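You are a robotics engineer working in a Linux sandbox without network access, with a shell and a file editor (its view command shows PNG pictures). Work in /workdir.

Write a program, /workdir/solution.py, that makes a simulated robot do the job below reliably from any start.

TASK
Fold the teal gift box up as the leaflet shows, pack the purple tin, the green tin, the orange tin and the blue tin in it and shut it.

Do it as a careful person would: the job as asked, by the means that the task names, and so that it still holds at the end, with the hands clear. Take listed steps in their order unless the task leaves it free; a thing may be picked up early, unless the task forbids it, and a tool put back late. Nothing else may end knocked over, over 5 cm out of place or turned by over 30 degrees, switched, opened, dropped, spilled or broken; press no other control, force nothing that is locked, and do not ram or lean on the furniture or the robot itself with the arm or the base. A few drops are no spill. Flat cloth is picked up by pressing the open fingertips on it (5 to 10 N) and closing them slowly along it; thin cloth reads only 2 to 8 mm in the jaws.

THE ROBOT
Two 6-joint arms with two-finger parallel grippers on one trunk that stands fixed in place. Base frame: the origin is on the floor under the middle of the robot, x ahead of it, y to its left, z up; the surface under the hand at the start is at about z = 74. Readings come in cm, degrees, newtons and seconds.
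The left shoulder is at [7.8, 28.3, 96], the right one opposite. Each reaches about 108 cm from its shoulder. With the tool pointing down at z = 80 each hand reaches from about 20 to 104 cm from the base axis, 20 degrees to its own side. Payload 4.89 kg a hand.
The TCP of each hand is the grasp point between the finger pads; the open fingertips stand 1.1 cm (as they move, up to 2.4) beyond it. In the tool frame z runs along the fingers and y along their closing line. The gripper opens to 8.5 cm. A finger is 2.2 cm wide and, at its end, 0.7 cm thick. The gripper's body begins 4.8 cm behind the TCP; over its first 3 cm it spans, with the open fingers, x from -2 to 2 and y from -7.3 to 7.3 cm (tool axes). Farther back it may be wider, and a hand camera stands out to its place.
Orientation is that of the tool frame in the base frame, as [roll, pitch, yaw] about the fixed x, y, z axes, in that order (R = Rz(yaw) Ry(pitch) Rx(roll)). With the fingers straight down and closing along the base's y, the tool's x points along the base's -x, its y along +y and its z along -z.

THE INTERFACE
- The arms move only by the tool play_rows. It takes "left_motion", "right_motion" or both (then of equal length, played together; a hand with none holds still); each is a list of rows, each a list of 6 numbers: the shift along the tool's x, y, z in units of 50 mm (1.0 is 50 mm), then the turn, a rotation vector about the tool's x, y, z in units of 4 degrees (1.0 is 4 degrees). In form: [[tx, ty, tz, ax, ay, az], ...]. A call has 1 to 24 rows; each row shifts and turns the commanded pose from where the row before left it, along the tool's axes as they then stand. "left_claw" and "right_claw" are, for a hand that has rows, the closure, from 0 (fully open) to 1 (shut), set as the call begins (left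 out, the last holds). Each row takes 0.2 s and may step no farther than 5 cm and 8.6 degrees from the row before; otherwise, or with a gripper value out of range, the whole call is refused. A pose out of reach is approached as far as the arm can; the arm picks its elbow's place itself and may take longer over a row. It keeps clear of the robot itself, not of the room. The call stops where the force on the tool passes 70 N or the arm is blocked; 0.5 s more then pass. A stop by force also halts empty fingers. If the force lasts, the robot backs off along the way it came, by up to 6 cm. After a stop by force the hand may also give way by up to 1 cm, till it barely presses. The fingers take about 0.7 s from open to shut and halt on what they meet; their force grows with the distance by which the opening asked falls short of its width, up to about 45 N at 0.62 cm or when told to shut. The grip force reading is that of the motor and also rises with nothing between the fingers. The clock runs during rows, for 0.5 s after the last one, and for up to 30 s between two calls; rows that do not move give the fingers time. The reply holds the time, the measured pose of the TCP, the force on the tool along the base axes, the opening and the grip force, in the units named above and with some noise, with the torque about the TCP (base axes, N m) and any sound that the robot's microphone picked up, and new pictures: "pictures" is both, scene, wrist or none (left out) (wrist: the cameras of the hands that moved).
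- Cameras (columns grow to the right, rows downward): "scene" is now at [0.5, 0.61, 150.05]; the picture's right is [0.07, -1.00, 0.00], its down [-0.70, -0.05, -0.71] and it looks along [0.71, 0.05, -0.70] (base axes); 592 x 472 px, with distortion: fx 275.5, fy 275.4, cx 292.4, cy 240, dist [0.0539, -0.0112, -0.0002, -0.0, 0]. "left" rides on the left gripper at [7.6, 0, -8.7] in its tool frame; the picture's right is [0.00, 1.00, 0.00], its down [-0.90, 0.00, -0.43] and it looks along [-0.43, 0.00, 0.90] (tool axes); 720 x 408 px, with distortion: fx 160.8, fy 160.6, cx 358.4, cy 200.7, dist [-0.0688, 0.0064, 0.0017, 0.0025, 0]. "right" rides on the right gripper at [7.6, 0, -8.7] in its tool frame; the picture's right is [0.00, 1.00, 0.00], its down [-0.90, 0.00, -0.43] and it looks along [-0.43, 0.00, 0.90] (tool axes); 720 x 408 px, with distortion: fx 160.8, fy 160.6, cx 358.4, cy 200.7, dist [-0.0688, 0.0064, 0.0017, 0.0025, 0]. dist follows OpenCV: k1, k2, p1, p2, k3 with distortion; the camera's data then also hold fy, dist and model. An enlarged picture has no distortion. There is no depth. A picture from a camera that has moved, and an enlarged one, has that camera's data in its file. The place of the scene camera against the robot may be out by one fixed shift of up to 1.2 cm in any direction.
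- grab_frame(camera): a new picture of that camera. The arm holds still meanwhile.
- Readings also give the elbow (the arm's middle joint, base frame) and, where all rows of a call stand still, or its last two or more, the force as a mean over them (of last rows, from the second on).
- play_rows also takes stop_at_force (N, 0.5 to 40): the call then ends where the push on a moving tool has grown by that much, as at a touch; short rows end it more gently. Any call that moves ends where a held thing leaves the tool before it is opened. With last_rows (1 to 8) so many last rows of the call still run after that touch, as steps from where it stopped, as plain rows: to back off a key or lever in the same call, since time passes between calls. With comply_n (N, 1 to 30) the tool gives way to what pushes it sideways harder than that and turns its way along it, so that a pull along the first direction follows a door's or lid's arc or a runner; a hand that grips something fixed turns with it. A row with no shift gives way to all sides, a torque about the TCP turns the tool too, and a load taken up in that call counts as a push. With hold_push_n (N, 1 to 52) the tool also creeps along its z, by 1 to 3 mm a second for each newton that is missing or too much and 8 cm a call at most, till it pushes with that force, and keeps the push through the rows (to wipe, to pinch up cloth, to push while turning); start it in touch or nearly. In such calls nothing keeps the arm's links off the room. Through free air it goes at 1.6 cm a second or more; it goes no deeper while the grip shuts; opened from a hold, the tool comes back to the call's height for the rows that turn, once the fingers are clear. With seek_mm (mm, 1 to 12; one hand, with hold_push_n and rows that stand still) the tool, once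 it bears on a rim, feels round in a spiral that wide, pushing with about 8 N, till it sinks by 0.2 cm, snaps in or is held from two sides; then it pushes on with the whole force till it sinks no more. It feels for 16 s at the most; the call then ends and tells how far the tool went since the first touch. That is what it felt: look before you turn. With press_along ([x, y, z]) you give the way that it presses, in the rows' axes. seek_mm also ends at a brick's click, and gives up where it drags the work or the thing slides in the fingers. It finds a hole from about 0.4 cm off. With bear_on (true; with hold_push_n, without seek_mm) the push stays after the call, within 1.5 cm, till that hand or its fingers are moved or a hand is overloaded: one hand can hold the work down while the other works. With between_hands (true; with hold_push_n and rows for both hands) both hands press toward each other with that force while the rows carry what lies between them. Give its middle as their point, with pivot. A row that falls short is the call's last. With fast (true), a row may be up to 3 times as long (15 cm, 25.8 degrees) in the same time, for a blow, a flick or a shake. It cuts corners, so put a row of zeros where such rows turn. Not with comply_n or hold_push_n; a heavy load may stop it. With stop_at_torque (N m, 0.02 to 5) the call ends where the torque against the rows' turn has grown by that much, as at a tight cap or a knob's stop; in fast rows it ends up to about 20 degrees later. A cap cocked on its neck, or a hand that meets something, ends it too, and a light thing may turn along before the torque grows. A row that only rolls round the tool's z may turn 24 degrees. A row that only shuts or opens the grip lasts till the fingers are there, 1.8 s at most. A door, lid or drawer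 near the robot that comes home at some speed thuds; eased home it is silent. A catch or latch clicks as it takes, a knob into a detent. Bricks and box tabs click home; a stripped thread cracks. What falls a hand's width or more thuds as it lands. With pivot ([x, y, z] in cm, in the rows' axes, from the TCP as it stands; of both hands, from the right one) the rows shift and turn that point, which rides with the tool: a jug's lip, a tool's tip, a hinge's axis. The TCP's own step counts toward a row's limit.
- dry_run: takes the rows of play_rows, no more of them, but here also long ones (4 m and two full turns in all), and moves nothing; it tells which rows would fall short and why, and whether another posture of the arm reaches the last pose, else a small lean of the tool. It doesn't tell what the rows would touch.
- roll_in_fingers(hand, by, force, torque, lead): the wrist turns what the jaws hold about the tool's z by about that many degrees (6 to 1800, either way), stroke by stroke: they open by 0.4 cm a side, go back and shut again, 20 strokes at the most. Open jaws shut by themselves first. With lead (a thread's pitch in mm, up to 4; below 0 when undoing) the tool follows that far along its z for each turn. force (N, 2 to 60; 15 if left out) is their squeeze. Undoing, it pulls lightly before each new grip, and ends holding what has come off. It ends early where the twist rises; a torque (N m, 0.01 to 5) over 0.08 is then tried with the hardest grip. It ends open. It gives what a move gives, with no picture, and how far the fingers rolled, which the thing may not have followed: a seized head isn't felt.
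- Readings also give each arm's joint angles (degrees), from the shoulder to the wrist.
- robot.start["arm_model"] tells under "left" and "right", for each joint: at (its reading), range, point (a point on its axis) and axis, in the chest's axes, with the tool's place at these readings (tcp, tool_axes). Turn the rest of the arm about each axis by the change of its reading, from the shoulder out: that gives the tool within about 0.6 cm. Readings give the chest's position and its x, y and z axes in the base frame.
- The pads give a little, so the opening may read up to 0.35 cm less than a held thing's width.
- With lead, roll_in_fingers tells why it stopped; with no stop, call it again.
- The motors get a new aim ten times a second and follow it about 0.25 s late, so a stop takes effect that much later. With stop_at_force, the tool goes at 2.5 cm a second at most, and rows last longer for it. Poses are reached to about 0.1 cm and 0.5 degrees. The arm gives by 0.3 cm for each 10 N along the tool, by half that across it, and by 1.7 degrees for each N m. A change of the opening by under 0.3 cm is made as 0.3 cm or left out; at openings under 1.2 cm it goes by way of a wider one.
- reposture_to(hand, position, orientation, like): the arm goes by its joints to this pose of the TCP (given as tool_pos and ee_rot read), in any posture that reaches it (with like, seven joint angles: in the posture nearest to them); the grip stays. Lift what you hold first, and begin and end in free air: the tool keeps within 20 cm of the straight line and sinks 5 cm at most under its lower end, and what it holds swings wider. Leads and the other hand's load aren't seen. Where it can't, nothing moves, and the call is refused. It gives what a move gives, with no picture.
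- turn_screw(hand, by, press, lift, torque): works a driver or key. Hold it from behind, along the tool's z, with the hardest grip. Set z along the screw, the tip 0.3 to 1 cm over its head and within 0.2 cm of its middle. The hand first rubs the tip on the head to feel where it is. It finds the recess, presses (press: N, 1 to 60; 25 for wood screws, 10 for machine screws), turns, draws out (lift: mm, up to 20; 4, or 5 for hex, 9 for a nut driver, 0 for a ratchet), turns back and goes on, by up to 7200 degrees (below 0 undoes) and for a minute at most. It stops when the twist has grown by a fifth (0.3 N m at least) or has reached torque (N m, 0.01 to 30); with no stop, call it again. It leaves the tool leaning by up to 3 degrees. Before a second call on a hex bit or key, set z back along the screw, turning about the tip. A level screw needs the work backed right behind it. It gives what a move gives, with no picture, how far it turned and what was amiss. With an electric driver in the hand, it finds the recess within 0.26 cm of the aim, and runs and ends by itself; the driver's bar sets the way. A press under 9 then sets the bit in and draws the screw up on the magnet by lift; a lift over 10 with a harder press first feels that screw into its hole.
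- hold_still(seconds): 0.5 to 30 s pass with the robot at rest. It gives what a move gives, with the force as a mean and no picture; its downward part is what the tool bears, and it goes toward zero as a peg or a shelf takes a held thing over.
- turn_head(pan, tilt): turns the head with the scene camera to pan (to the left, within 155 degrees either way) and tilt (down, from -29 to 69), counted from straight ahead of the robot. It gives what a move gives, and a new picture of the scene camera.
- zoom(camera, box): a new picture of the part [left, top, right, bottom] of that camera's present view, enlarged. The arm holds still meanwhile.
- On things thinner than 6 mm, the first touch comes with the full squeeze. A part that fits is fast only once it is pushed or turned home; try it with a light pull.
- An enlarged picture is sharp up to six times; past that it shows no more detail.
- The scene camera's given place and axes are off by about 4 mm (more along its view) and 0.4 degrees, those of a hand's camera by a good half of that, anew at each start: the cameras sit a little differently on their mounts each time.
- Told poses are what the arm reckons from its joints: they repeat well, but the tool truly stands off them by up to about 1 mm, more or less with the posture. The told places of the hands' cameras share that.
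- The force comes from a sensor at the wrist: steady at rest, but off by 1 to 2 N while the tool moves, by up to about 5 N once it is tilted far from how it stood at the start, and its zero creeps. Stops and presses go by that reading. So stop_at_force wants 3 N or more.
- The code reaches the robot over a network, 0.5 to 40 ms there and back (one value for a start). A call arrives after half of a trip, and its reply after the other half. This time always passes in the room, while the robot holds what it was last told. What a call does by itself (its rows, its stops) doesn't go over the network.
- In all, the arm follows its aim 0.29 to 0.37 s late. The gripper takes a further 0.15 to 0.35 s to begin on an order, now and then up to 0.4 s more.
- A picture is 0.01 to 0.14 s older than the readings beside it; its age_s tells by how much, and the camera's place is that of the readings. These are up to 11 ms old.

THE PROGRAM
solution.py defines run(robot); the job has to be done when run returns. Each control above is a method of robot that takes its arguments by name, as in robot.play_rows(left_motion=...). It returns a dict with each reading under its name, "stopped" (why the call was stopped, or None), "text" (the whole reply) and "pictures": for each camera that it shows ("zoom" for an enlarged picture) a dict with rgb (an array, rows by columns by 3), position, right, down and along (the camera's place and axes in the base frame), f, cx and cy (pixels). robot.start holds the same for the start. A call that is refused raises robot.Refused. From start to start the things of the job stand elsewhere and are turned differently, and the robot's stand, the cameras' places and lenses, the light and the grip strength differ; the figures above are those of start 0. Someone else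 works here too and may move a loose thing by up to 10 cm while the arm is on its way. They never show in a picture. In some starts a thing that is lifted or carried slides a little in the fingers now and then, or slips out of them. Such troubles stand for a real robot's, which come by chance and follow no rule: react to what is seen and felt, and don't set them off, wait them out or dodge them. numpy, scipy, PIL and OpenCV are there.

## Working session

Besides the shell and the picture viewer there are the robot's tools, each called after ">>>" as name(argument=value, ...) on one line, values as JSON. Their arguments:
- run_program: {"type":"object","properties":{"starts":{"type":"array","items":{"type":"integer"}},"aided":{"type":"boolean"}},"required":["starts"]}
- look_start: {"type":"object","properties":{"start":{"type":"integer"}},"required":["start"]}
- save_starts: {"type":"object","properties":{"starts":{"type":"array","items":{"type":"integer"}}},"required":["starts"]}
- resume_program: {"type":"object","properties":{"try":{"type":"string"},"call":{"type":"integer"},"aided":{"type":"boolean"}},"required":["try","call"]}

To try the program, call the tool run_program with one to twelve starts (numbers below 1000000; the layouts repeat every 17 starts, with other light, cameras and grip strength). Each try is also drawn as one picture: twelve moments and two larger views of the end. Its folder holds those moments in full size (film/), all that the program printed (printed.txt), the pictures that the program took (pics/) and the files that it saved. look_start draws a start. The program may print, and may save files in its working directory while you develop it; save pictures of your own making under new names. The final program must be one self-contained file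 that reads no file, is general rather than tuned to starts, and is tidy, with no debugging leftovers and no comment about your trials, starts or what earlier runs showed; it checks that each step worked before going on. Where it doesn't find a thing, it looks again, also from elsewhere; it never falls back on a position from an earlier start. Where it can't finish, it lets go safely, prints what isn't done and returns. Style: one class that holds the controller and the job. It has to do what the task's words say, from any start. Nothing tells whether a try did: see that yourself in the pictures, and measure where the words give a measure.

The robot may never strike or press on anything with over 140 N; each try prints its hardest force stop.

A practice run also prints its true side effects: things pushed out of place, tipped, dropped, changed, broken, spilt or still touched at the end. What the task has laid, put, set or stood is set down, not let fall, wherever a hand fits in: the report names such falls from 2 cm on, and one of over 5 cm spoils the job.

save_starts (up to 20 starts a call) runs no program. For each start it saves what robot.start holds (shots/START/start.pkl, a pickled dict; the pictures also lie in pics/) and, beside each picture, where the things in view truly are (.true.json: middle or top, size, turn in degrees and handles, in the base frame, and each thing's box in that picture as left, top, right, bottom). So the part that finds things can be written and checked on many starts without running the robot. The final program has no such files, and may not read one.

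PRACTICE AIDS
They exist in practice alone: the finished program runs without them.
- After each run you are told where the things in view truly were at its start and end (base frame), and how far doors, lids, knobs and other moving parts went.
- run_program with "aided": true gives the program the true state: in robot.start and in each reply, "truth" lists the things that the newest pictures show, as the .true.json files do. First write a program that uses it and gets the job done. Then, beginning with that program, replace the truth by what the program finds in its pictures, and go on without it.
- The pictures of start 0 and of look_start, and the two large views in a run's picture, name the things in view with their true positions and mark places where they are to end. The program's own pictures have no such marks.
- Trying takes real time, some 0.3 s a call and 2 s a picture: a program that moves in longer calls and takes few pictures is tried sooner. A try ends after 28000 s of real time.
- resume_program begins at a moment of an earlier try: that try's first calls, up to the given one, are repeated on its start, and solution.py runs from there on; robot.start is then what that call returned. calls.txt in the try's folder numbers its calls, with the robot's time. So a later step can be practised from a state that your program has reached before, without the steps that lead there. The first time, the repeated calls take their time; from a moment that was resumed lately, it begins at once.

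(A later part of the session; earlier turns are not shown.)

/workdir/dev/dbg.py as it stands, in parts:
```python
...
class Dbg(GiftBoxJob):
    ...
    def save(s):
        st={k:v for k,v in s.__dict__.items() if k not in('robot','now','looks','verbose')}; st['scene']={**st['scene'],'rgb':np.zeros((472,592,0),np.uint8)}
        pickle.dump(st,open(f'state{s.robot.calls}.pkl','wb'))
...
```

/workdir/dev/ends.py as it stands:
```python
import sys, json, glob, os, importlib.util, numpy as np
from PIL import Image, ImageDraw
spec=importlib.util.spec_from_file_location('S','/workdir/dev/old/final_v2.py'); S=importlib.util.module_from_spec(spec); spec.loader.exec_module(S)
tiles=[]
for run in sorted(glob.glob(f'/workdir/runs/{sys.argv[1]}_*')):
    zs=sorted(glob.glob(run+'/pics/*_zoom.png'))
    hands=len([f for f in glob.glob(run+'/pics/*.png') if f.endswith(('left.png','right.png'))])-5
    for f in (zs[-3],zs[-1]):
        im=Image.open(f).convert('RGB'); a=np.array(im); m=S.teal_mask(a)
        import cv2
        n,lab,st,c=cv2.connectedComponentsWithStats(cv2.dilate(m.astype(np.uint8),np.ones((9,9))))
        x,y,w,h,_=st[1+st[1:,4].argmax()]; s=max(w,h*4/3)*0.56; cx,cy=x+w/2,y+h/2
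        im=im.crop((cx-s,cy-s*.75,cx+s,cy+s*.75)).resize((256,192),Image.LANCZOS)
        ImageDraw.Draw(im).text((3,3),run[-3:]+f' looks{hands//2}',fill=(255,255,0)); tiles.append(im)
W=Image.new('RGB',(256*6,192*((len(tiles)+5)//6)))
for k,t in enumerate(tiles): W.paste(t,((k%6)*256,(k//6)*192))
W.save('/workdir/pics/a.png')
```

View /workdir/pics/a.png

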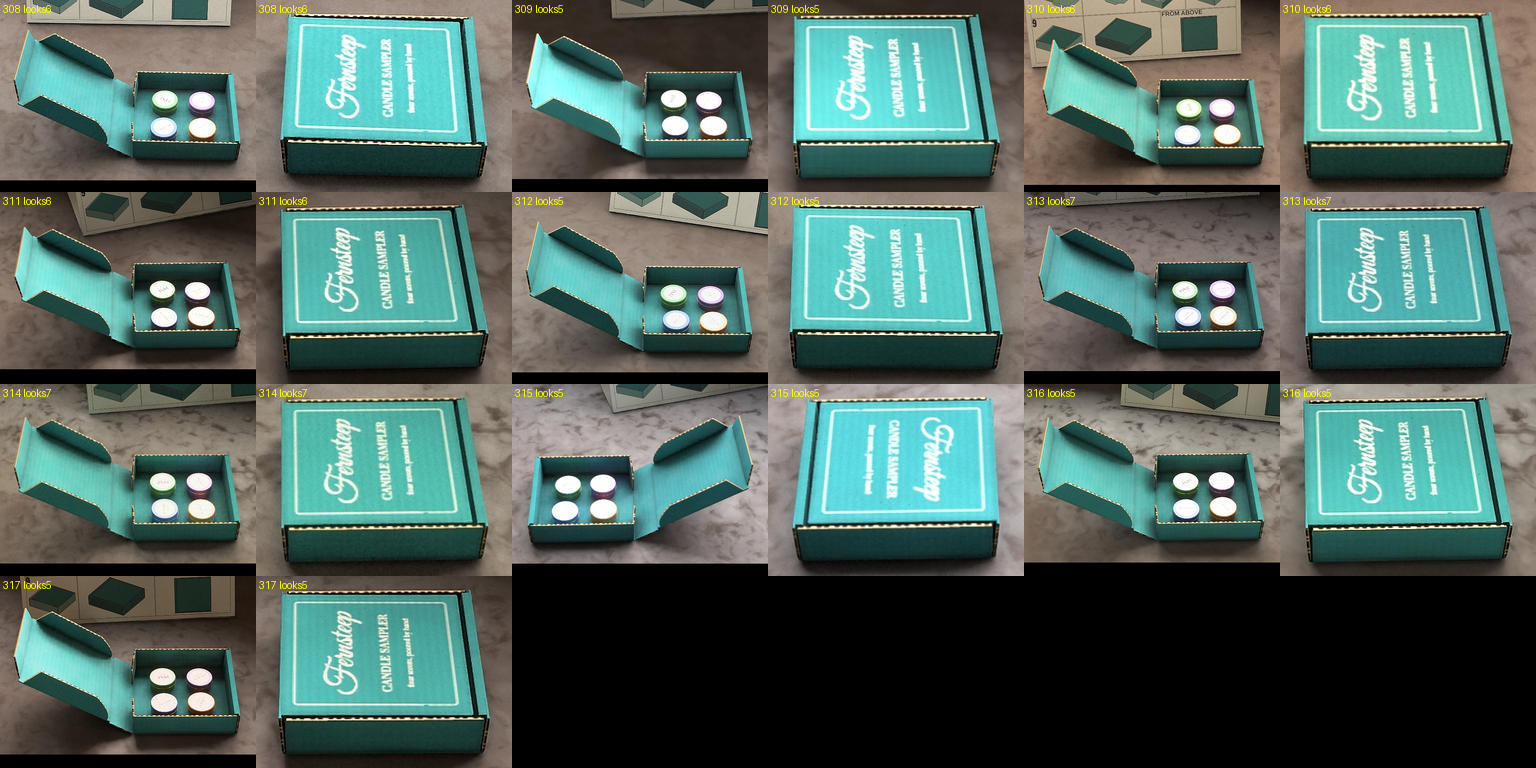

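>>> run_program(starts=[318,319,320,321,322,323,324,1010,2025,31337,77777,999999])

```text
start 318: the program ran to its end; ended at 756 s after 353 calls; force stops 0; side effects: none; picture: runs/103_start318/film.png
truly, at the start (base frame, cm): teal gift box middle [76.9, -22.6, 74.1], turned -2.0 degrees; purple tin middle [64.5, -40.5, 75.1], turned 178.0 degrees; teal gift box inside top [76.9, -22.4, 74.3], turned -2.0 degrees; green tin middle [85.1, 28.3, 75.1], turned -171.0 degrees; orange tin middle [88.0, -47.3, 75.1], turned 124.0 degrees; blue tin middle [68.3, 15.5, 75.1], turned -41.0 degrees; teal gift box left lid wing middle [68.2, -0.9, 74.1], turned to 0.0 degrees (shut 90.0, open 0.0); teal gift box left front ear middle [66.3, -33.3, 74.1], turned to -0.0 degrees (shut 90.0, open 0.0); teal gift box lid flap middle [77.9, 8.4, 74.1], turned to 0.0 degrees (shut 90.0, open 0.0); teal gift box left side middle [66.6, -22.3, 74.1], turned to 0.0 degrees (shut 90.0, open 0.0); teal gift box lid middle [77.6, -1.5, 74.1], turned to 0.0 degrees (shut 90.0, open 0.0); teal gift box left back ear middle [67.0, -11.5, 74.1], turned to 0.0 degrees (shut 90.0, open 0.0); teal gift box wall top middle [76.5, -35.9, 74.1], turned to -0.0 degrees (shut 90.0, open 0.0); teal gift box inner wall middle [76.5, -38.4, 74.1], turned to 0.0 degrees (shut 90.0, open 0.0); teal gift box front wall middle [76.6, -33.4, 74.1], turned to -0.0 degrees (shut 90.0, open 0.0); teal gift box back wall middle [77.3, -11.8, 74.1], turned to -0.0 degrees (shut 90.0, open 0.0)
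truly, at the end (base frame, cm): teal gift box middle [76.7, -7.1, 74.1], turned -3.0 degrees; purple tin middle [79.9, -10.6, 75.4], turned 129.0 degrees; orange tin middle [73.5, -9.8, 75.4], turned 169.0 degrees; blue tin middle [73.6, -3.6, 75.4], turned -64.0 degrees
truly, parts that move: teal gift box left lid wing turns from 90 (shut) to 0 (open) degrees: 0 at the start, 0 to 159.5 on the way, 93.4 at the end; teal gift box left front ear turns from 90 (shut) to 0 (open) degrees: -0 at the start, -12.6 to 162.1 on the way, 89.5 at the end; teal gift box lid flap turns from 90 (shut) to 0 (open) degrees: 0 at the start, 0 to 96.9 on the way, 86 at the end; teal gift box left side turns from 90 (shut) to 0 (open) degrees: 0 at the start, 0 to 140.4 on the way, 89.2 at the end; teal gift box lid turns from 90 (shut) to 0 (open) degrees: 0 at the start, -0.6 to 93.4 on the way, 93.4 at the end; teal gift box left back ear turns from 90 (shut) to 0 (open) degrees: 0 at the start, -12.6 to 150.1 on the way, 89.3 at the end; teal gift box wall top turns from 90 (shut) to 0 (open) degrees: -0 at the start, -0 to 97.5 on the way, 89.6 at the end; teal gift box inner wall turns from 90 (shut) to 0 (open) degrees: 0 at the start, 0 to 108.6 on the way, 89.4 at the end
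The box is folded, packed and shut.

start 319: the program ran to its end; ended at 737 s after 338 calls; force stops 0; side effects: none; picture: runs/103_start319/film.png
truly, at the start (base frame, cm): teal gift box middle [75.9, 4.2, 74.1], turned -13.0 degrees; purple tin middle [68.2, -19.3, 75.1], turned 40.0 degrees; teal gift box inside top [76.0, 4.4, 74.3], turned -13.0 degrees; green tin middle [84.0, 48.2, 75.1], turned 36.0 degrees; orange tin middle [76.5, -24.8, 75.1], turned 121.0 degrees; blue tin middle [71.9, 40.9, 75.1], turned -109.0 degrees; teal gift box left front ear middle [63.4, -4.2, 74.1], turned to -0.0 degrees (shut 90.0, open 0.0); teal gift box inner wall middle [72.4, -11.1, 74.1], turned to 0.0 degrees (shut 90.0, open 0.0); teal gift box left lid wing middle [71.6, 27.2, 74.1], turned to 0.0 degrees (shut 90.0, open 0.0); teal gift box wall top middle [72.9, -8.8, 74.1], turned to 0.0 degrees (shut 90.0, open 0.0); teal gift box front wall middle [73.5, -6.3, 74.1], turned to -0.0 degrees (shut 90.0, open 0.0); teal gift box left side middle [65.9, 6.5, 74.1], turned to 0.0 degrees (shut 90.0, open 0.0); teal gift box lid flap middle [82.8, 34.4, 74.1], turned to 0.0 degrees (shut 90.0, open 0.0); teal gift box lid middle [80.6, 24.8, 74.1], turned to 0.0 degrees (shut 90.0, open 0.0); teal gift box left back ear middle [68.3, 17.0, 74.1], turned to 0.0 degrees (shut 90.0, open 0.0); teal gift box right front ear middle [83.5, -8.8, 74.1], turned to -0.0 degrees (shut 90.0, open 0.0)
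truly, at the end (base frame, cm): teal gift box middle [71.6, -7.2, 74.1], turned 1.0 degrees; orange tin middle [68.4, -10.4, 75.4], turned 166.0 degrees; blue tin middle [68.4, -3.8, 75.4], turned -151.0 degrees
truly, parts that move: teal gift box left front ear turns from 90 (shut) to 0 (open) degrees: -0 at the start, -13.4 to 159.9 on the way, 89.5 at the end; teal gift box inner wall turns from 90 (shut) to 0 (open) degrees: 0 at the start, 0 to 109.9 on the way, 89.1 at the end; teal gift box left lid wing turns from 90 (shut) to 0 (open) degrees: 0 at the start, 0 to 159.6 on the way, 93.6 at the end; teal gift box wall top turns from 90 (shut) to 0 (open) degrees: 0 at the start, 0 to 97.9 on the way, 89.9 at the end; teal gift box front wall turns from 90 (shut) to 0 (open) degrees: -0 at the start, -0.2 to 92.9 on the way, 89.3 at the end; teal gift box left side turns from 90 (shut) to 0 (open) degrees: 0 at the start, 0 to 140.8 on the way, 89.2 at the end; teal gift box lid flap turns from 90 (shut) to 0 (open) degrees: 0 at the start, 0 to 96.1 on the way, 86.2 at the end; teal gift box lid turns from 90 (shut) to 0 (open) degrees: 0 at the start, -0.5 to 93.2 on the way, 93.2 at the end
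The box is folded, packed and shut.

start 320: the program ran to its end; ended at 652 s after 290 calls; force stops 0; side effects: none; picture: runs/103_start320/film.png
truly, at the start (base frame, cm): teal gift box middle [75.7, 4.3, 74.1], turned 177.0 degrees; purple tin middle [92.6, -24.8, 75.1], turned -34.0 degrees; teal gift box inside top [75.7, 4.1, 74.3], turned 177.0 degrees; green tin middle [82.5, 43.5, 75.1], turned -1.0 degrees; orange tin middle [67.3, -34.9, 75.1], turned 80.0 degrees; blue tin middle [69.4, 31.8, 75.1], turned -151.0 degrees; teal gift box right lid wing middle [65.4, -16.6, 74.1], turned to 0.0 degrees (shut 90.0, open 0.0); teal gift box lid middle [74.7, -16.8, 74.1], turned to 0.0 degrees (shut 90.0, open 0.0); teal gift box lid flap middle [74.3, -26.6, 74.1], turned to 0.0 degrees (shut 90.0, open 0.0); teal gift box right back ear middle [64.9, -6.0, 74.1], turned to 0.0 degrees (shut 90.0, open 0.0); teal gift box back wall middle [75.2, -6.5, 74.1], turned to -0.0 degrees (shut 90.0, open 0.0); teal gift box left lid wing middle [84.1, -17.5, 74.1], turned to 0.0 degrees (shut 90.0, open 0.0); teal gift box inner wall middle [76.5, 20.1, 74.1], turned to 0.0 degrees (shut 90.0, open 0.0); teal gift box right front ear middle [66.0, 15.8, 74.1], turned to -0.0 degrees (shut 90.0, open 0.0); teal gift box wall top middle [76.4, 17.6, 74.1], turned to -0.0 degrees (shut 90.0, open 0.0); teal gift box left back ear middle [85.5, -6.9, 74.1], turned to 0.0 degrees (shut 90.0, open 0.0)
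truly, at the end (base frame, cm): teal gift box middle [71.6, 7.2, 74.1], turned -180.0 degrees; purple tin middle [74.4, 4.0, 75.4], turned -90.0 degrees; teal gift box inside top [71.6, 7.0, 74.3], turned -180.0 degrees; green tin middle [75.0, 10.3, 75.4], turned 42.0 degrees; orange tin middle [68.1, 3.4, 75.4], turned 119.0 degrees; blue tin middle [68.5, 10.0, 75.4], turned 172.0 degrees
truly, parts that move: teal gift box right lid wing turns from 90 (shut) to 0 (open) degrees: 0 at the start, 0 to 158.3 on the way, 92.9 at the end; teal gift box lid turns from 90 (shut) to 0 (open) degrees: 0 at the start, -0.5 to 93 on the way, 93 at the end; teal gift box lid flap turns from 90 (shut) to 0 (open) degrees: 0 at the start, 0 to 96.8 on the way, 86.4 at the end; teal gift box right back ear turns from 90 (shut) to 0 (open) degrees: 0 at the start, -13.1 to 148.9 on the way, 89.3 at the end; teal gift box back wall turns from 90 (shut) to 0 (open) degrees: -0 at the start, -0.3 to 87 on the way, 87 at the end; teal gift box left lid wing turns from 90 (shut) to 0 (open) degrees: 0 at the start, 0 to 160.9 on the way, 95.2 at the end; teal gift box inner wall turns from 90 (shut) to 0 (open) degrees: 0 at the start, 0 to 109.1 on the way, 88.2 at the end; teal gift box right front ear turns from 90 (shut) to 0 (open) degrees: -0 at the start, -13.1 to 161.5 on the way, 89.5 at the end
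The box is folded, packed and shut.

start 321: the program ran to its end; ended at 814 s after 400 calls; force stops 0; side effects: none; picture: runs/103_start321/film.png
truly, at the start (base frame, cm): teal gift box middle [71.6, -4.7, 74.1], turned 37.0 degrees; purple tin middle [64.9, -29.1, 75.1], turned 61.0 degrees; teal gift box inside top [71.5, -4.6, 74.3], turned 37.0 degrees; green tin middle [91.0, 31.1, 75.1], turned 63.0 degrees; orange tin middle [85.3, -32.2, 75.1], turned -41.0 degrees; blue tin middle [74.9, 23.5, 75.1], turned 157.0 degrees; teal gift box lid flap middle [53.1, 20.1, 74.1], turned to 0.0 degrees (shut 90.0, open 0.0); teal gift box right lid wing middle [66.3, 18.0, 74.1], turned to 0.0 degrees (shut 90.0, open 0.0); teal gift box lid middle [59.0, 12.2, 74.1], turned to -0.0 degrees (shut 90.0, open 0.0); teal gift box left side middle [63.3, -10.9, 74.1], turned to 0.0 degrees (shut 90.0, open 0.0); teal gift box left front ear middle [69.9, -19.7, 74.1], turned to -0.0 degrees (shut 90.0, open 0.0); teal gift box left lid wing middle [51.3, 6.9, 74.1], turned to 0.0 degrees (shut 90.0, open 0.0); teal gift box left back ear middle [56.9, -2.2, 74.1], turned to 0.0 degrees (shut 90.0, open 0.0); teal gift box right back ear middle [73.4, 10.1, 74.1], turned to 0.0 degrees (shut 90.0, open 0.0); teal gift box back wall middle [65.1, 4.0, 74.1], turned to -0.0 degrees (shut 90.0, open 0.0); teal gift box front wall middle [78.1, -13.4, 74.1], turned to -0.0 degrees (shut 90.0, open 0.0)
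truly, at the end (base frame, cm): teal gift box middle [71.2, -6.9, 74.1], turned -1.0 degrees; blue tin middle [68.0, -3.5, 75.4], turned 124.0 degrees
truly, parts that move: teal gift box lid flap turns from 90 (shut) to 0 (open) degrees: 0 at the start, 0 to 95.9 on the way, 86.4 at the end; teal gift box right lid wing turns from 90 (shut) to 0 (open) degrees: 0 at the start, 0 to 161.6 on the way, 95.6 at the end; teal gift box lid turns from 90 (shut) to 0 (open) degrees: -0 at the start, -0.8 to 93 on the way, 93 at the end; teal gift box left side turns from 90 (shut) to 0 (open) degrees: 0 at the start, 0 to 141.8 on the way, 89.2 at the end; teal gift box left front ear turns from 90 (shut) to 0 (open) degrees: -0 at the start, -16.4 to 161 on the way, 89.5 at the end; teal gift box left lid wing turns from 90 (shut) to 0 (open) degrees: 0 at the start, 0 to 160.1 on the way, 94 at the end; teal gift box left back ear turns from 90 (shut) to 0 (open) degrees: 0 at the start, -16.3 to 149.8 on the way, 89.3 at the end; teal gift box right back ear turns from 90 (shut) to 0 (open) degrees: 0 at the start, -19 to 147.6 on the way, 84.6 at the end
The box is folded, packed and shut.

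start 322: the program ran to its end; ended at 844 s after 395 calls; force stops 0; side effects: none; picture: runs/103_start322/film.png
truly, at the start (base frame, cm): teal gift box middle [72.5, 7.2, 74.1], turned 86.0 degrees; purple tin middle [65.1, -11.7, 75.1], turned 47.0 degrees; teal gift box inside top [72.4, 7.2, 74.3], turned 86.0 degrees; green tin middle [89.9, 27.4, 75.1], turned 61.0 degrees; orange tin middle [57.3, -17.6, 75.1], turned 119.0 degrees; blue tin middle [104.9, 23.8, 75.1], turned 132.0 degrees; teal gift box right back ear middle [62.6, 18.3, 74.1], turned to 0.0 degrees (shut 90.0, open 0.0); teal gift box right side middle [73.3, 17.5, 74.1], turned to 0.0 degrees (shut 90.0, open 0.0); teal gift box right lid wing middle [51.9, 18.2, 74.1], turned to 0.0 degrees (shut 90.0, open 0.0); teal gift box back wall middle [61.7, 8.0, 74.1], turned to -0.0 degrees (shut 90.0, open 0.0); teal gift box right front ear middle [84.3, 16.6, 74.1], turned to -0.0 degrees (shut 90.0, open 0.0); teal gift box lid middle [51.5, 8.9, 74.1], turned to -0.0 degrees (shut 90.0, open 0.0); teal gift box left back ear middle [61.0, -2.2, 74.1], turned to 0.0 degrees (shut 90.0, open 0.0); teal gift box left lid wing middle [50.5, -0.5, 74.1], turned to 0.0 degrees (shut 90.0, open 0.0); teal gift box front wall middle [83.3, 6.4, 74.1], turned to -0.0 degrees (shut 90.0, open 0.0); teal gift box lid flap middle [41.7, 9.6, 74.1], turned to 0.0 degrees (shut 90.0, open 0.0)
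truly, at the end (base frame, cm): teal gift box middle [65.6, 7.1, 74.1], turned 135.0 degrees; purple tin middle [65.7, 2.9, 75.4], turned -70.0 degrees; teal gift box inside top [65.5, 6.9, 74.3], turned 135.0 degrees; green tin middle [70.1, 6.8, 75.4], turned 71.0 degrees; orange tin middle [60.7, 6.9, 75.4], turned 95.0 degrees; blue tin middle [65.6, 11.5, 75.4], turned 54.0 degrees
truly, parts that move: teal gift box right back ear turns from 90 (shut) to 0 (open) degrees: 0 at the start, -10.7 to 148.1 on the way, 89.3 at the end; teal gift box right side turns from 90 (shut) to 0 (open) degrees: 0 at the start, 0 to 139.5 on the way, 89.2 at the end; teal gift box right lid wing turns from 90 (shut) to 0 (open) degrees: 0 at the start, 0 to 159.9 on the way, 94.5 at the end; teal gift box back wall turns from 90 (shut) to 0 (open) degrees: -0 at the start, -0.3 to 87.1 on the way, 87.1 at the end; teal gift box right front ear turns from 90 (shut) to 0 (open) degrees: -0 at the start, -10.7 to 158.4 on the way, 89.5 at the end; teal gift box lid turns from 90 (shut) to 0 (open) degrees: -0 at the start, -0.7 to 93.4 on the way, 93.4 at the end; teal gift box left back ear turns from 90 (shut) to 0 (open) degrees: 0 at the start, -13.9 to 151.6 on the way, 87 at the end; teal gift box left lid wing turns from 90 (shut) to 0 (open) degrees: 0 at the start, 0 to 163.3 on the way, 96.6 at the end
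The box is folded, packed and shut.

start 323: the program ran to its end; ended at 804 s after 385 calls; force stops 0; side effects: none; picture: runs/103_start323/film.png
truly, at the start (base frame, cm): teal gift box middle [76.9, 8.8, 74.1], turned 9.0 degrees; purple tin middle [80.6, -19.3, 75.1], turned -122.0 degrees; teal gift box inside top [76.9, 9.0, 74.3], turned 9.0 degrees; green tin middle [62.9, 47.6, 75.1], turned 110.0 degrees; orange tin middle [84.1, -33.5, 75.1], turned 47.0 degrees; blue tin middle [95.4, 26.5, 75.1], turned 107.0 degrees; teal gift box left lid wing middle [64.2, 28.5, 74.1], turned to 0.0 degrees (shut 90.0, open 0.0); teal gift box lid middle [73.5, 29.7, 74.1], turned to 0.0 degrees (shut 90.0, open 0.0); teal gift box lid flap middle [71.9, 39.4, 74.1], turned to 0.0 degrees (shut 90.0, open 0.0); teal gift box left back ear middle [65.0, 17.8, 74.1], turned to 0.0 degrees (shut 90.0, open 0.0); teal gift box back wall middle [75.1, 19.5, 74.1], turned to -0.0 degrees (shut 90.0, open 0.0); teal gift box right lid wing middle [82.7, 31.5, 74.1], turned to 0.0 degrees (shut 90.0, open 0.0); teal gift box right back ear middle [85.3, 21.1, 74.1], turned to 0.0 degrees (shut 90.0, open 0.0); teal gift box left front ear middle [68.5, -3.7, 74.1], turned to -0.0 degrees (shut 90.0, open 0.0); teal gift box left side middle [66.7, 7.2, 74.1], turned to 0.0 degrees (shut 90.0, open 0.0); teal gift box inner wall middle [79.4, -6.7, 74.1], turned to 0.0 degrees (shut 90.0, open 0.0)
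truly, at the end (base frame, cm): teal gift box middle [71.9, -6.9, 74.1], turned 3.0 degrees; purple tin middle [75.4, -9.9, 75.4], turned 179.0 degrees; teal gift box inside top [71.9, -6.8, 74.3], turned 3.0 degrees; green tin middle [74.9, -3.2, 75.4], turned 151.0 degrees; orange tin middle [69.0, -9.7, 75.4], turned 89.0 degrees; blue tin middle [68.4, -3.8, 75.4], turned 76.0 degrees
truly, parts that move: teal gift box left lid wing turns from 90 (shut) to 0 (open) degrees: 0 at the start, 0 to 159.4 on the way, 93.7 at the end; teal gift box lid turns from 90 (shut) to 0 (open) degrees: 0 at the start, -0.7 to 93.6 on the way, 93.6 at the end; teal gift box lid flap turns from 90 (shut) to 0 (open) degrees: 0 at the start, 0 to 97 on the way, 85.8 at the end; teal gift box left back ear turns from 90 (shut) to 0 (open) degrees: 0 at the start, -13 to 150.2 on the way, 89.3 at the end; teal gift box back wall turns from 90 (shut) to 0 (open) degrees: -0 at the start, -0.3 to 87.1 on the way, 87.1 at the end; teal gift box right lid wing turns from 90 (shut) to 0 (open) degrees: 0 at the start, 0 to 160.5 on the way, 94.9 at the end; teal gift box right back ear turns from 90 (shut) to 0 (open) degrees: 0 at the start, -21.1 to 146.8 on the way, 84.1 at the end; teal gift box left front ear turns from 90 (shut) to 0 (open) degrees: -0 at the start, -13 to 163.3 on the way, 89.5 at the end
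The box is folded, packed and shut.

start 324: the program ran to its end; ended at 736 s after 349 calls; force stops 0; side effects: none; picture: runs/103_start324/film.png
truly, at the start (base frame, cm): teal gift box middle [76.1, -11.7, 74.1], turned 32.0 degrees; purple tin middle [70.3, -37.5, 75.1], turned 18.0 degrees; teal gift box inside top [76.0, -11.6, 74.3], turned 32.0 degrees; green tin middle [75.3, 31.8, 75.1], turned 126.0 degrees; orange tin middle [71.9, -46.3, 75.1], turned -160.0 degrees; blue tin middle [79.3, 22.0, 75.1], turned -130.0 degrees; teal gift box lid flap middle [59.6, 14.5, 74.1], turned to 0.0 degrees (shut 90.0, open 0.0); teal gift box left lid wing middle [56.8, 1.4, 74.1], turned to 0.0 degrees (shut 90.0, open 0.0); teal gift box lid middle [64.8, 6.2, 74.1], turned to -0.0 degrees (shut 90.0, open 0.0); teal gift box right lid wing middle [72.6, 11.4, 74.1], turned to 0.0 degrees (shut 90.0, open 0.0); teal gift box back wall middle [70.3, -2.6, 74.1], turned to -0.0 degrees (shut 90.0, open 0.0); teal gift box left back ear middle [61.6, -8.1, 74.1], turned to 0.0 degrees (shut 90.0, open 0.0); teal gift box right back ear middle [79.1, 2.8, 74.1], turned to 0.0 degrees (shut 90.0, open 0.0); teal gift box left side middle [67.3, -17.2, 74.1], turned to 0.0 degrees (shut 90.0, open 0.0); teal gift box left front ear middle [73.2, -26.6, 74.1], turned to -0.0 degrees (shut 90.0, open 0.0); teal gift box right side middle [84.8, -6.2, 74.1], turned to 0.0 degrees (shut 90.0, open 0.0)
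truly, at the end (base frame, cm): teal gift box middle [76.7, -6.8, 74.1], turned -1.0 degrees; blue tin middle [74.0, -3.9, 75.4], turned -161.0 degrees
truly, parts that move: teal gift box lid flap turns from 90 (shut) to 0 (open) degrees: 0 at the start, 0 to 96 on the way, 86.7 at the end; teal gift box left lid wing turns from 90 (shut) to 0 (open) degrees: 0 at the start, 0 to 159.9 on the way, 94.2 at the end; teal gift box lid turns from 90 (shut) to 0 (open) degrees: -0 at the start, -0.7 to 92.7 on the way, 92.7 at the end; teal gift box right lid wing turns from 90 (shut) to 0 (open) degrees: 0 at the start, 0 to 159.1 on the way, 94.2 at the end; teal gift box back wall turns from 90 (shut) to 0 (open) degrees: -0 at the start, -0.3 to 87 on the way, 87 at the end; teal gift box left back ear turns from 90 (shut) to 0 (open) degrees: 0 at the start, -21.5 to 149.4 on the way, 89.3 at the end; teal gift box right back ear turns from 90 (shut) to 0 (open) degrees: 0 at the start, -20 to 150.6 on the way, 87.1 at the end; teal gift box left side turns from 90 (shut) to 0 (open) degrees: 0 at the start, 0 to 143.6 on the way, 89.3 at the end
The box is folded, packed and shut.

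start 1010: the program ran to its end; ended at 766 s after 373 calls; force stops 0; side effects: none; picture: runs/103_start1010/film.png
truly, at the start (base frame, cm): teal gift box middle [73.6, 7.1, 74.1], turned -48.0 degrees; purple tin middle [68.8, -32.4, 75.1], turned -25.0 degrees; teal gift box inside top [73.7, 7.2, 74.3], turned -48.0 degrees; green tin middle [74.9, 33.3, 75.1], turned -111.0 degrees; orange tin middle [73.7, -17.5, 75.1], turned 115.0 degrees; blue tin middle [87.8, 41.2, 75.1], turned -176.0 degrees; teal gift box left back ear middle [74.8, 22.0, 74.1], turned to 0.0 degrees (shut 90.0, open 0.0); teal gift box left side middle [66.8, 14.8, 74.1], turned to 0.0 degrees (shut 90.0, open 0.0); teal gift box right front ear middle [72.2, -7.9, 74.1], turned to -0.0 degrees (shut 90.0, open 0.0); teal gift box left lid wing middle [83.4, 28.4, 74.1], turned to 0.0 degrees (shut 90.0, open 0.0); teal gift box inner wall middle [61.9, -3.4, 74.1], turned to 0.0 degrees (shut 90.0, open 0.0); teal gift box wall top middle [63.7, -1.7, 74.1], turned to -0.0 degrees (shut 90.0, open 0.0); teal gift box left front ear middle [58.5, 7.5, 74.1], turned to -0.0 degrees (shut 90.0, open 0.0); teal gift box front wall middle [65.5, -0.1, 74.1], turned to -0.0 degrees (shut 90.0, open 0.0); teal gift box back wall middle [81.7, 14.3, 74.1], turned to -0.0 degrees (shut 90.0, open 0.0); teal gift box right side middle [80.5, -0.6, 74.1], turned to 0.0 degrees (shut 90.0, open 0.0)
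truly, at the end (base frame, cm): teal gift box middle [71.7, -6.9, 74.1], turned 0.0 degrees; blue tin middle [68.6, -3.4, 75.4], turned 140.0 degrees
truly, parts that move: teal gift box left back ear turns from 90 (shut) to 0 (open) degrees: 0 at the start, -14.9 to 147.7 on the way, 89.3 at the end; teal gift box left side turns from 90 (shut) to 0 (open) degrees: 0 at the start, 0 to 141.5 on the way, 89.3 at the end; teal gift box right front ear turns from 90 (shut) to 0 (open) degrees: -0 at the start, -18.8 to 162.1 on the way, 89.5 at the end; teal gift box left lid wing turns from 90 (shut) to 0 (open) degrees: 0 at the start, 0 to 160.2 on the way, 94 at the end; teal gift box inner wall turns from 90 (shut) to 0 (open) degrees: 0 at the start, 0 to 108.6 on the way, 88.6 at the end; teal gift box wall top turns from 90 (shut) to 0 (open) degrees: -0 at the start, -0 to 97.7 on the way, 90.5 at the end; teal gift box left front ear turns from 90 (shut) to 0 (open) degrees: -0 at the start, -14.9 to 159.8 on the way, 89.5 at the end; teal gift box front wall turns from 90 (shut) to 0 (open) degrees: -0 at the start, -0.2 to 93.5 on the way, 89.3 at the end
The box is folded, packed and shut.

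start 2025: the program ran to its end; ended at 791 s after 411 calls; force stops 0; side effects: none; picture: runs/103_start2025/film.png
truly, at the start (base frame, cm): teal gift box middle [74.0, -7.2, 74.1], turned -22.0 degrees; purple tin middle [88.2, -24.9, 75.1], turned -138.0 degrees; teal gift box inside top [74.0, -7.1, 74.3], turned -22.0 degrees; green tin middle [65.0, 29.0, 75.1], turned 8.0 degrees; orange tin middle [77.4, -37.8, 75.1], turned -88.0 degrees; blue tin middle [74.0, 30.8, 75.1], turned 146.0 degrees; teal gift box left lid wing middle [73.4, 16.1, 74.1], turned to 0.0 degrees (shut 90.0, open 0.0); teal gift box left back ear middle [68.5, 6.6, 74.1], turned to 0.0 degrees (shut 90.0, open 0.0); teal gift box inner wall middle [68.0, -21.9, 74.1], turned to 0.0 degrees (shut 90.0, open 0.0); teal gift box wall top middle [69.0, -19.6, 74.1], turned to 0.0 degrees (shut 90.0, open 0.0); teal gift box lid middle [81.9, 12.3, 74.1], turned to 0.0 degrees (shut 90.0, open 0.0); teal gift box lid flap middle [85.6, 21.5, 74.1], turned to 0.0 degrees (shut 90.0, open 0.0); teal gift box front wall middle [69.9, -17.3, 74.1], turned to -0.0 degrees (shut 90.0, open 0.0); teal gift box left front ear middle [60.3, -13.6, 74.1], turned to -0.0 degrees (shut 90.0, open 0.0); teal gift box back wall middle [78.0, 2.8, 74.1], turned to -0.0 degrees (shut 90.0, open 0.0); teal gift box right front ear middle [79.4, -21.3, 74.1], turned to -0.0 degrees (shut 90.0, open 0.0)
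truly, at the end (base frame, cm): teal gift box middle [71.5, -6.9, 74.1], turned -4.0 degrees; purple tin middle [74.3, -10.1, 75.4], turned 162.0 degrees; orange tin middle [67.9, -10.0, 75.4], turned -50.0 degrees; blue tin middle [68.3, -3.5, 75.4], turned 121.0 degrees
truly, parts that move: teal gift box left lid wing turns from 90 (shut) to 0 (open) degrees: 0 at the start, 0 to 157.9 on the way, 92.6 at the end; teal gift box left back ear turns from 90 (shut) to 0 (open) degrees: 0 at the start, -12.1 to 152.1 on the way, 89.3 at the end; teal gift box inner wall turns from 90 (shut) to 0 (open) degrees: 0 at the start, 0 to 108.6 on the way, 88.7 at the end; teal gift box wall top turns from 90 (shut) to 0 (open) degrees: 0 at the start, 0 to 97.5 on the way, 90.3 at the end; teal gift box lid turns from 90 (shut) to 0 (open) degrees: 0 at the start, -0.5 to 93 on the way, 93 at the end; teal gift box lid flap turns from 90 (shut) to 0 (open) degrees: 0 at the start, 0 to 96.9 on the way, 86.4 at the end; teal gift box front wall turns from 90 (shut) to 0 (open) degrees: -0 at the start, -0.2 to 92.7 on the way, 89.3 at the end; teal gift box left front ear turns from 90 (shut) to 0 (open) degrees: -0 at the start, -12.2 to 161.1 on the way, 89.5 at the end
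The box is folded, packed and shut.

start 31337: the program ran to its end; ended at 674 s after 314 calls; force stops 0; side effects: none; picture: runs/103_start31337/film.png
truly, at the start (base frame, cm): teal gift box middle [75.9, -8.5, 74.1], turned -12.0 degrees; purple tin middle [87.0, -31.4, 75.1], turned 160.0 degrees; teal gift box inside top [75.9, -8.3, 74.3], turned -12.0 degrees; green tin middle [78.2, 30.9, 75.1], turned -116.0 degrees; orange tin middle [81.7, -48.0, 75.1], turned 165.0 degrees; blue tin middle [89.3, 31.8, 75.1], turned -173.0 degrees; teal gift box left back ear middle [68.1, 4.2, 74.1], turned to 0.0 degrees (shut 90.0, open 0.0); teal gift box left lid wing middle [71.2, 14.4, 74.1], turned to 0.0 degrees (shut 90.0, open 0.0); teal gift box inner wall middle [72.5, -23.9, 74.1], turned to 0.0 degrees (shut 90.0, open 0.0); teal gift box wall top middle [73.1, -21.5, 74.1], turned to 0.0 degrees (shut 90.0, open 0.0); teal gift box left front ear middle [63.5, -17.1, 74.1], turned to -0.0 degrees (shut 90.0, open 0.0); teal gift box front wall middle [73.6, -19.1, 74.1], turned to -0.0 degrees (shut 90.0, open 0.0); teal gift box left side middle [65.8, -6.3, 74.1], turned to 0.0 degrees (shut 90.0, open 0.0); teal gift box right front ear middle [83.6, -21.4, 74.1], turned to -0.0 degrees (shut 90.0, open 0.0); teal gift box lid middle [80.3, 12.2, 74.1], turned to 0.0 degrees (shut 90.0, open 0.0); teal gift box back wall middle [78.1, 2.1, 74.1], turned to -0.0 degrees (shut 90.0, open 0.0)
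truly, at the end (base frame, cm): teal gift box middle [76.5, -6.8, 74.1], turned 1.0 degrees; purple tin middle [79.5, -9.7, 75.4], turned 108.0 degrees; orange tin middle [73.1, -10.0, 75.4], turned -145.0 degrees; blue tin middle [73.2, -3.7, 75.4], turned 150.0 degrees
truly, parts that move: teal gift box left back ear turns from 90 (shut) to 0 (open) degrees: 0 at the start, -21.4 to 150.7 on the way, 89.4 at the end; teal gift box left lid wing turns from 90 (shut) to 0 (open) degrees: 0 at the start, 0 to 162.3 on the way, 95.3 at the end; teal gift box inner wall turns from 90 (shut) to 0 (open) degrees: 0 at the start, 0 to 101.5 on the way, 90.4 at the end; teal gift box wall top turns from 90 (shut) to 0 (open) degrees: 0 at the start, 0 to 97.6 on the way, 88.7 at the end; teal gift box left front ear turns from 90 (shut) to 0 (open) degrees: -0 at the start, -21.4 to 162.2 on the way, 89.5 at the end; teal gift box front wall turns from 90 (shut) to 0 (open) degrees: -0 at the start, -0.2 to 92.9 on the way, 89.3 at the end; teal gift box left side turns from 90 (shut) to 0 (open) degrees: 0 at the start, 0 to 143.6 on the way, 89.3 at the end; teal gift box right front ear turns from 90 (shut) to 0 (open) degrees: -0 at the start, -14.2 to 158.2 on the way, 89.5 at the end
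The box is folded, packed and shut.

start 77777: the program ran to its end; ended at 748 s after 359 calls; force stops 0; side effects: none; picture: runs/103_start77777/film.png
truly, at the start (base frame, cm): teal gift box middle [74.0, -7.3, 74.1], turned -22.0 degrees; purple tin middle [88.2, -24.9, 75.1], turned -138.0 degrees; teal gift box inside top [74.0, -7.1, 74.3], turned -22.0 degrees; green tin middle [65.0, 29.0, 75.1], turned 8.0 degrees; orange tin middle [77.4, -37.9, 75.1], turned -88.0 degrees; blue tin middle [74.0, 30.8, 75.1], turned 146.0 degrees; teal gift box left lid wing middle [73.4, 16.1, 74.1], turned to 0.0 degrees (shut 90.0, open 0.0); teal gift box left back ear middle [68.5, 6.6, 74.1], turned to 0.0 degrees (shut 90.0, open 0.0); teal gift box inner wall middle [68.0, -21.9, 74.1], turned to 0.0 degrees (shut 90.0, open 0.0); teal gift box wall top middle [68.9, -19.6, 74.1], turned to 0.0 degrees (shut 90.0, open 0.0); teal gift box lid middle [81.9, 12.3, 74.1], turned to 0.0 degrees (shut 90.0, open 0.0); teal gift box front wall middle [69.9, -17.3, 74.1], turned to -0.0 degrees (shut 90.0, open 0.0); teal gift box left front ear middle [60.3, -13.6, 74.1], turned to -0.0 degrees (shut 90.0, open 0.0); teal gift box lid flap middle [85.6, 21.4, 74.1], turned to 0.0 degrees (shut 90.0, open 0.0); teal gift box back wall middle [78.0, 2.8, 74.1], turned to -0.0 degrees (shut 90.0, open 0.0); teal gift box right front ear middle [79.3, -21.4, 74.1], turned to -0.0 degrees (shut 90.0, open 0.0)
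truly, at the end (base frame, cm): teal gift box middle [71.5, -6.8, 74.1], turned -3.0 degrees; purple tin middle [74.4, -9.8, 75.4], turned 163.0 degrees; orange tin middle [68.1, -9.8, 75.4], turned -49.0 degrees; blue tin middle [68.5, -3.4, 75.4], turned 122.0 degrees
truly, parts that move: teal gift box left lid wing turns from 90 (shut) to 0 (open) degrees: 0 at the start, -0.1 to 156.5 on the way, 92.3 at the end; teal gift box left back ear turns from 90 (shut) to 0 (open) degrees: 0 at the start, -16.3 to 150.5 on the way, 89.3 at the end; teal gift box inner wall turns from 90 (shut) to 0 (open) degrees: 0 at the start, 0 to 108.4 on the way, 89 at the end; teal gift box wall top turns from 90 (shut) to 0 (open) degrees: 0 at the start, 0 to 97.5 on the way, 90 at the end; teal gift box lid turns from 90 (shut) to 0 (open) degrees: 0 at the start, -0.7 to 93.4 on the way, 93.4 at the end; teal gift box front wall turns from 90 (shut) to 0 (open) degrees: -0 at the start, -0.2 to 92.6 on the way, 89.3 at the end; teal gift box left front ear turns from 90 (shut) to 0 (open) degrees: -0 at the start, -16.3 to 159.4 on the way, 89.5 at the end; teal gift box lid flap turns from 90 (shut) to 0 (open) degrees: 0 at the start, 0 to 97.7 on the way, 86 at the end
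The box is folded, packed and shut.

start 999999: the program ran to its end; ended at 758 s after 354 calls; force stops 0; side effects: none; picture: runs/103_start999999/film.png
truly, at the start (base frame, cm): teal gift box middle [79.2, -15.4, 74.1], turned 22.0 degrees; purple tin middle [68.2, -38.1, 75.1], turned -109.0 degrees; teal gift box inside top [79.1, -15.3, 74.3], turned 22.0 degrees; green tin middle [70.5, 23.7, 75.1], turned 29.0 degrees; orange tin middle [93.5, -38.6, 75.1], turned -25.0 degrees; blue tin middle [81.1, 29.7, 75.1], turned 25.0 degrees; teal gift box lid flap middle [67.8, 13.4, 74.1], turned to 0.0 degrees (shut 90.0, open 0.0); teal gift box left front ear middle [73.7, -29.5, 74.1], turned to -0.0 degrees (shut 90.0, open 0.0); teal gift box left side middle [69.6, -19.2, 74.1], turned to 0.0 degrees (shut 90.0, open 0.0); teal gift box left lid wing middle [62.6, 1.0, 74.1], turned to 0.0 degrees (shut 90.0, open 0.0); teal gift box lid middle [71.4, 4.2, 74.1], turned to 0.0 degrees (shut 90.0, open 0.0); teal gift box left back ear middle [65.7, -9.2, 74.1], turned to 0.0 degrees (shut 90.0, open 0.0); teal gift box right lid wing middle [80.0, 7.9, 74.1], turned to 0.0 degrees (shut 90.0, open 0.0); teal gift box front wall middle [83.2, -25.5, 74.1], turned to -0.0 degrees (shut 90.0, open 0.0); teal gift box wall top middle [84.1, -27.8, 74.1], turned to 0.0 degrees (shut 90.0, open 0.0); teal gift box inner wall middle [85.0, -30.1, 74.1], turned to 0.0 degrees (shut 90.0, open 0.0)
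truly, at the end (base frame, cm): teal gift box middle [71.4, -7.0, 74.1], turned 0.0 degrees; blue tin middle [68.1, -3.8, 75.4], turned -11.0 degrees
truly, parts that move: teal gift box lid flap turns from 90 (shut) to 0 (open) degrees: 0 at the start, 0 to 97 on the way, 86 at the end; teal gift box left front ear turns from 90 (shut) to 0 (open) degrees: -0 at the start, -14 to 160.5 on the way, 89.5 at the end; teal gift box left side turns from 90 (shut) to 0 (open) degrees: 0 at the start, 0 to 141.1 on the way, 89.3 at the end; teal gift box left lid wing turns from 90 (shut) to 0 (open) degrees: 0 at the start, 0 to 159.7 on the way, 94.3 at the end; teal gift box lid turns from 90 (shut) to 0 (open) degrees: 0 at the start, -0.6 to 93.5 on the way, 93.5 at the end; teal gift box left back ear turns from 90 (shut) to 0 (open) degrees: 0 at the start, -14 to 150.7 on the way, 89.3 at the end; teal gift box right lid wing turns from 90 (shut) to 0 (open) degrees: 0 at the start, 0 to 163.1 on the way, 96.5 at the end; teal gift box front wall turns from 90 (shut) to 0 (open) degrees: -0 at the start, -0.2 to 92.8 on the way, 89.3 at the end
The box is folded, packed and shut.
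```

```bash
cd /workdir && python3 dev/ends.py 103; cmp solution.py dev/old/final_v2.py && echo same
```

```text
same
```

View /workdir/pics/a.png

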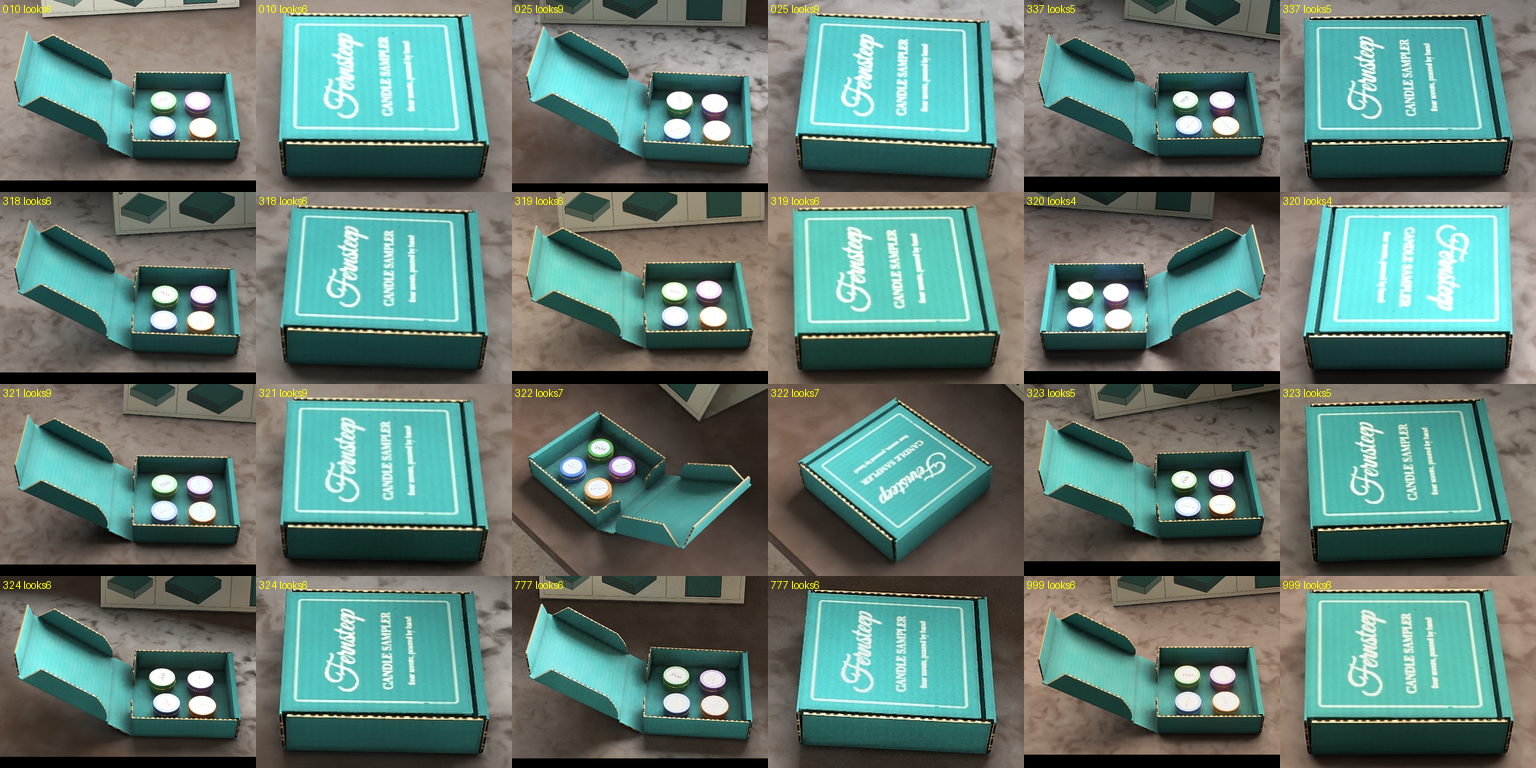

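```bash
cd /workdir; python3 - <<'E'
import glob,re
from PIL import Image, ImageDraw
rows=[]
for run in ('103_start321','103_start2025'):
    hs=sorted(f for f in glob.glob(f'runs/{run}/pics/*.png') if f.endswith(('left.png','right.png')))[5:]
    calls=[l.split() for l in open(f'runs/{run}/calls.txt')]
    idx=[i for i,c in enumerate(calls) if c[3]=='grab_frame'][4:]
    out=[]
    for i in idx:
        n=0
        while calls[i+2+n][3]=='play_rows': n+=1
        out.append(f"{calls[i][1]}s:{n}")
    print(run,out)
    row=[]
    for f in hs[::2]:
        n=int(f.split('/')[-1][:3]); im=Image.open(f'runs/{run}/pics/{n+1:03d}_zoom.png').convert('RGB'); w,h=im.size
        im=im.crop((w/2-h/2,0,w/2+h/2,h)).resize((170,170)); ImageDraw.Draw(im).text((3,3),f.split('/')[-1],fill=(255,255,0)); row.append(im)
    rows.append(row)
W=Image.new('RGB',(170*9,340))
for r,row in enumerate(rows):
    for k,im in enumerate(row[:9]): W.paste(im,(170*k,170*r))
W.save('pics/a.png')
for run in sorted(glob.glob('runs/10[23]_*')):
    calls=[l.split() for l in open(run+'/calls.txt')]
    idx=[i for i,c in enumerate(calls) if c[3]=='grab_frame'][4:]
    ns=[]
    for i in idx[1::2]:
        n=0
        while calls[i+2+n][3]=='play_rows': n+=1
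        ns.append(n)
    print(run[9:],'moves after each tin look',ns,'holds',sum(c[3]=='hold_still' for c in calls),'single looks',sum(calls[i][3]=='zoom' and calls[i-1][3]!='zoom' and calls[i-1][3]!='grab_frame' and (i+1==len(calls) or calls[i+1][3]!='zoom') for i in range(len(calls))))
E
```

```text
103_start321 ['39.6s:1', '42.0s:11', '69.2s:1', '71.6s:10', '551.2s:1', '553.7s:10', '583.5s:1', '585.9s:11', '618.7s:1', '621.1s:10', '648.8s:1', '651.2s:10', '678.5s:1', '681.0s:10', '708.6s:1', '711.0s:10', '740.3s:1', '742.8s:11']
103_start2025 ['40.7s:1', '43.2s:6', '61.1s:1', '63.6s:10', '93.1s:1', '95.6s:6', '115.2s:1', '117.7s:1', '585.3s:1', '587.8s:10', '616.8s:1', '619.4s:10', '649.4s:1', '652.0s:11', '683.9s:1', '686.4s:10', '716.5s:1', '719.0s:11']
start308 moves after each tin look [11, 10, 10, 11, 10, 11] holds 10 single looks 19
start309 moves after each tin look [10, 11, 5, 10, 11] holds 10 single looks 19
start310 moves after each tin look [10, 10, 10, 11, 10, 11] holds 10 single looks 20
start311 moves after each tin look [11, 10, 10, 11, 10, 11] holds 10 single looks 22
start312 moves after each tin look [10, 10, 11, 10, 11] holds 10 single looks 19
start313 moves after each tin look [11, 10, 10, 10, 11, 10, 11] holds 10 single looks 19
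start314 moves after each tin look [11, 5, 10, 10, 11, 10, 11] holds 10 single looks 20
start315 moves after each tin look [10, 11, 10, 11, 10] holds 10 single looks 20
start316 moves after each tin look [10, 11, 5, 10, 11] holds 10 single looks 20
start317 moves after each tin look [10, 10, 11, 10, 11] holds 10 single looks 19
start1010 moves after each tin look [11, 10, 10, 11, 10, 11] holds 10 single looks 20
start2025 moves after each tin look [6, 10, 6, 1, 10, 10, 11, 10, 11] holds 10 single looks 19
start31337 moves after each tin look [10, 10, 11, 10, 11] holds 10 single looks 19
start318 moves after each tin look [11, 10, 10, 11, 10, 11] holds 10 single looks 20
start319 moves after each tin look [11, 8, 10, 11, 10, 11] holds 10 single looks 19
start320 moves after each tin look [11, 10, 11, 10] holds 10 single looks 19
start321 moves after each tin look [11, 10, 10, 11, 10, 10, 10, 10, 11] holds 10 single looks 20
start322 moves after each tin look [11, 10, 11, 10, 11, 10, 10] holds 10 single looks 19
start323 moves after each tin look [10, 10, 11, 10, 11] holds 10 single looks 22
start324 moves after each tin look [11, 10, 10, 11, 10, 11] holds 10 single looks 20
start77777 moves after each tin look [11, 10, 10, 11, 10, 11] holds 10 single looks 20
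start999999 moves after each tin look [11, 10, 10, 11, 10, 11] holds 10 single looks 19
```

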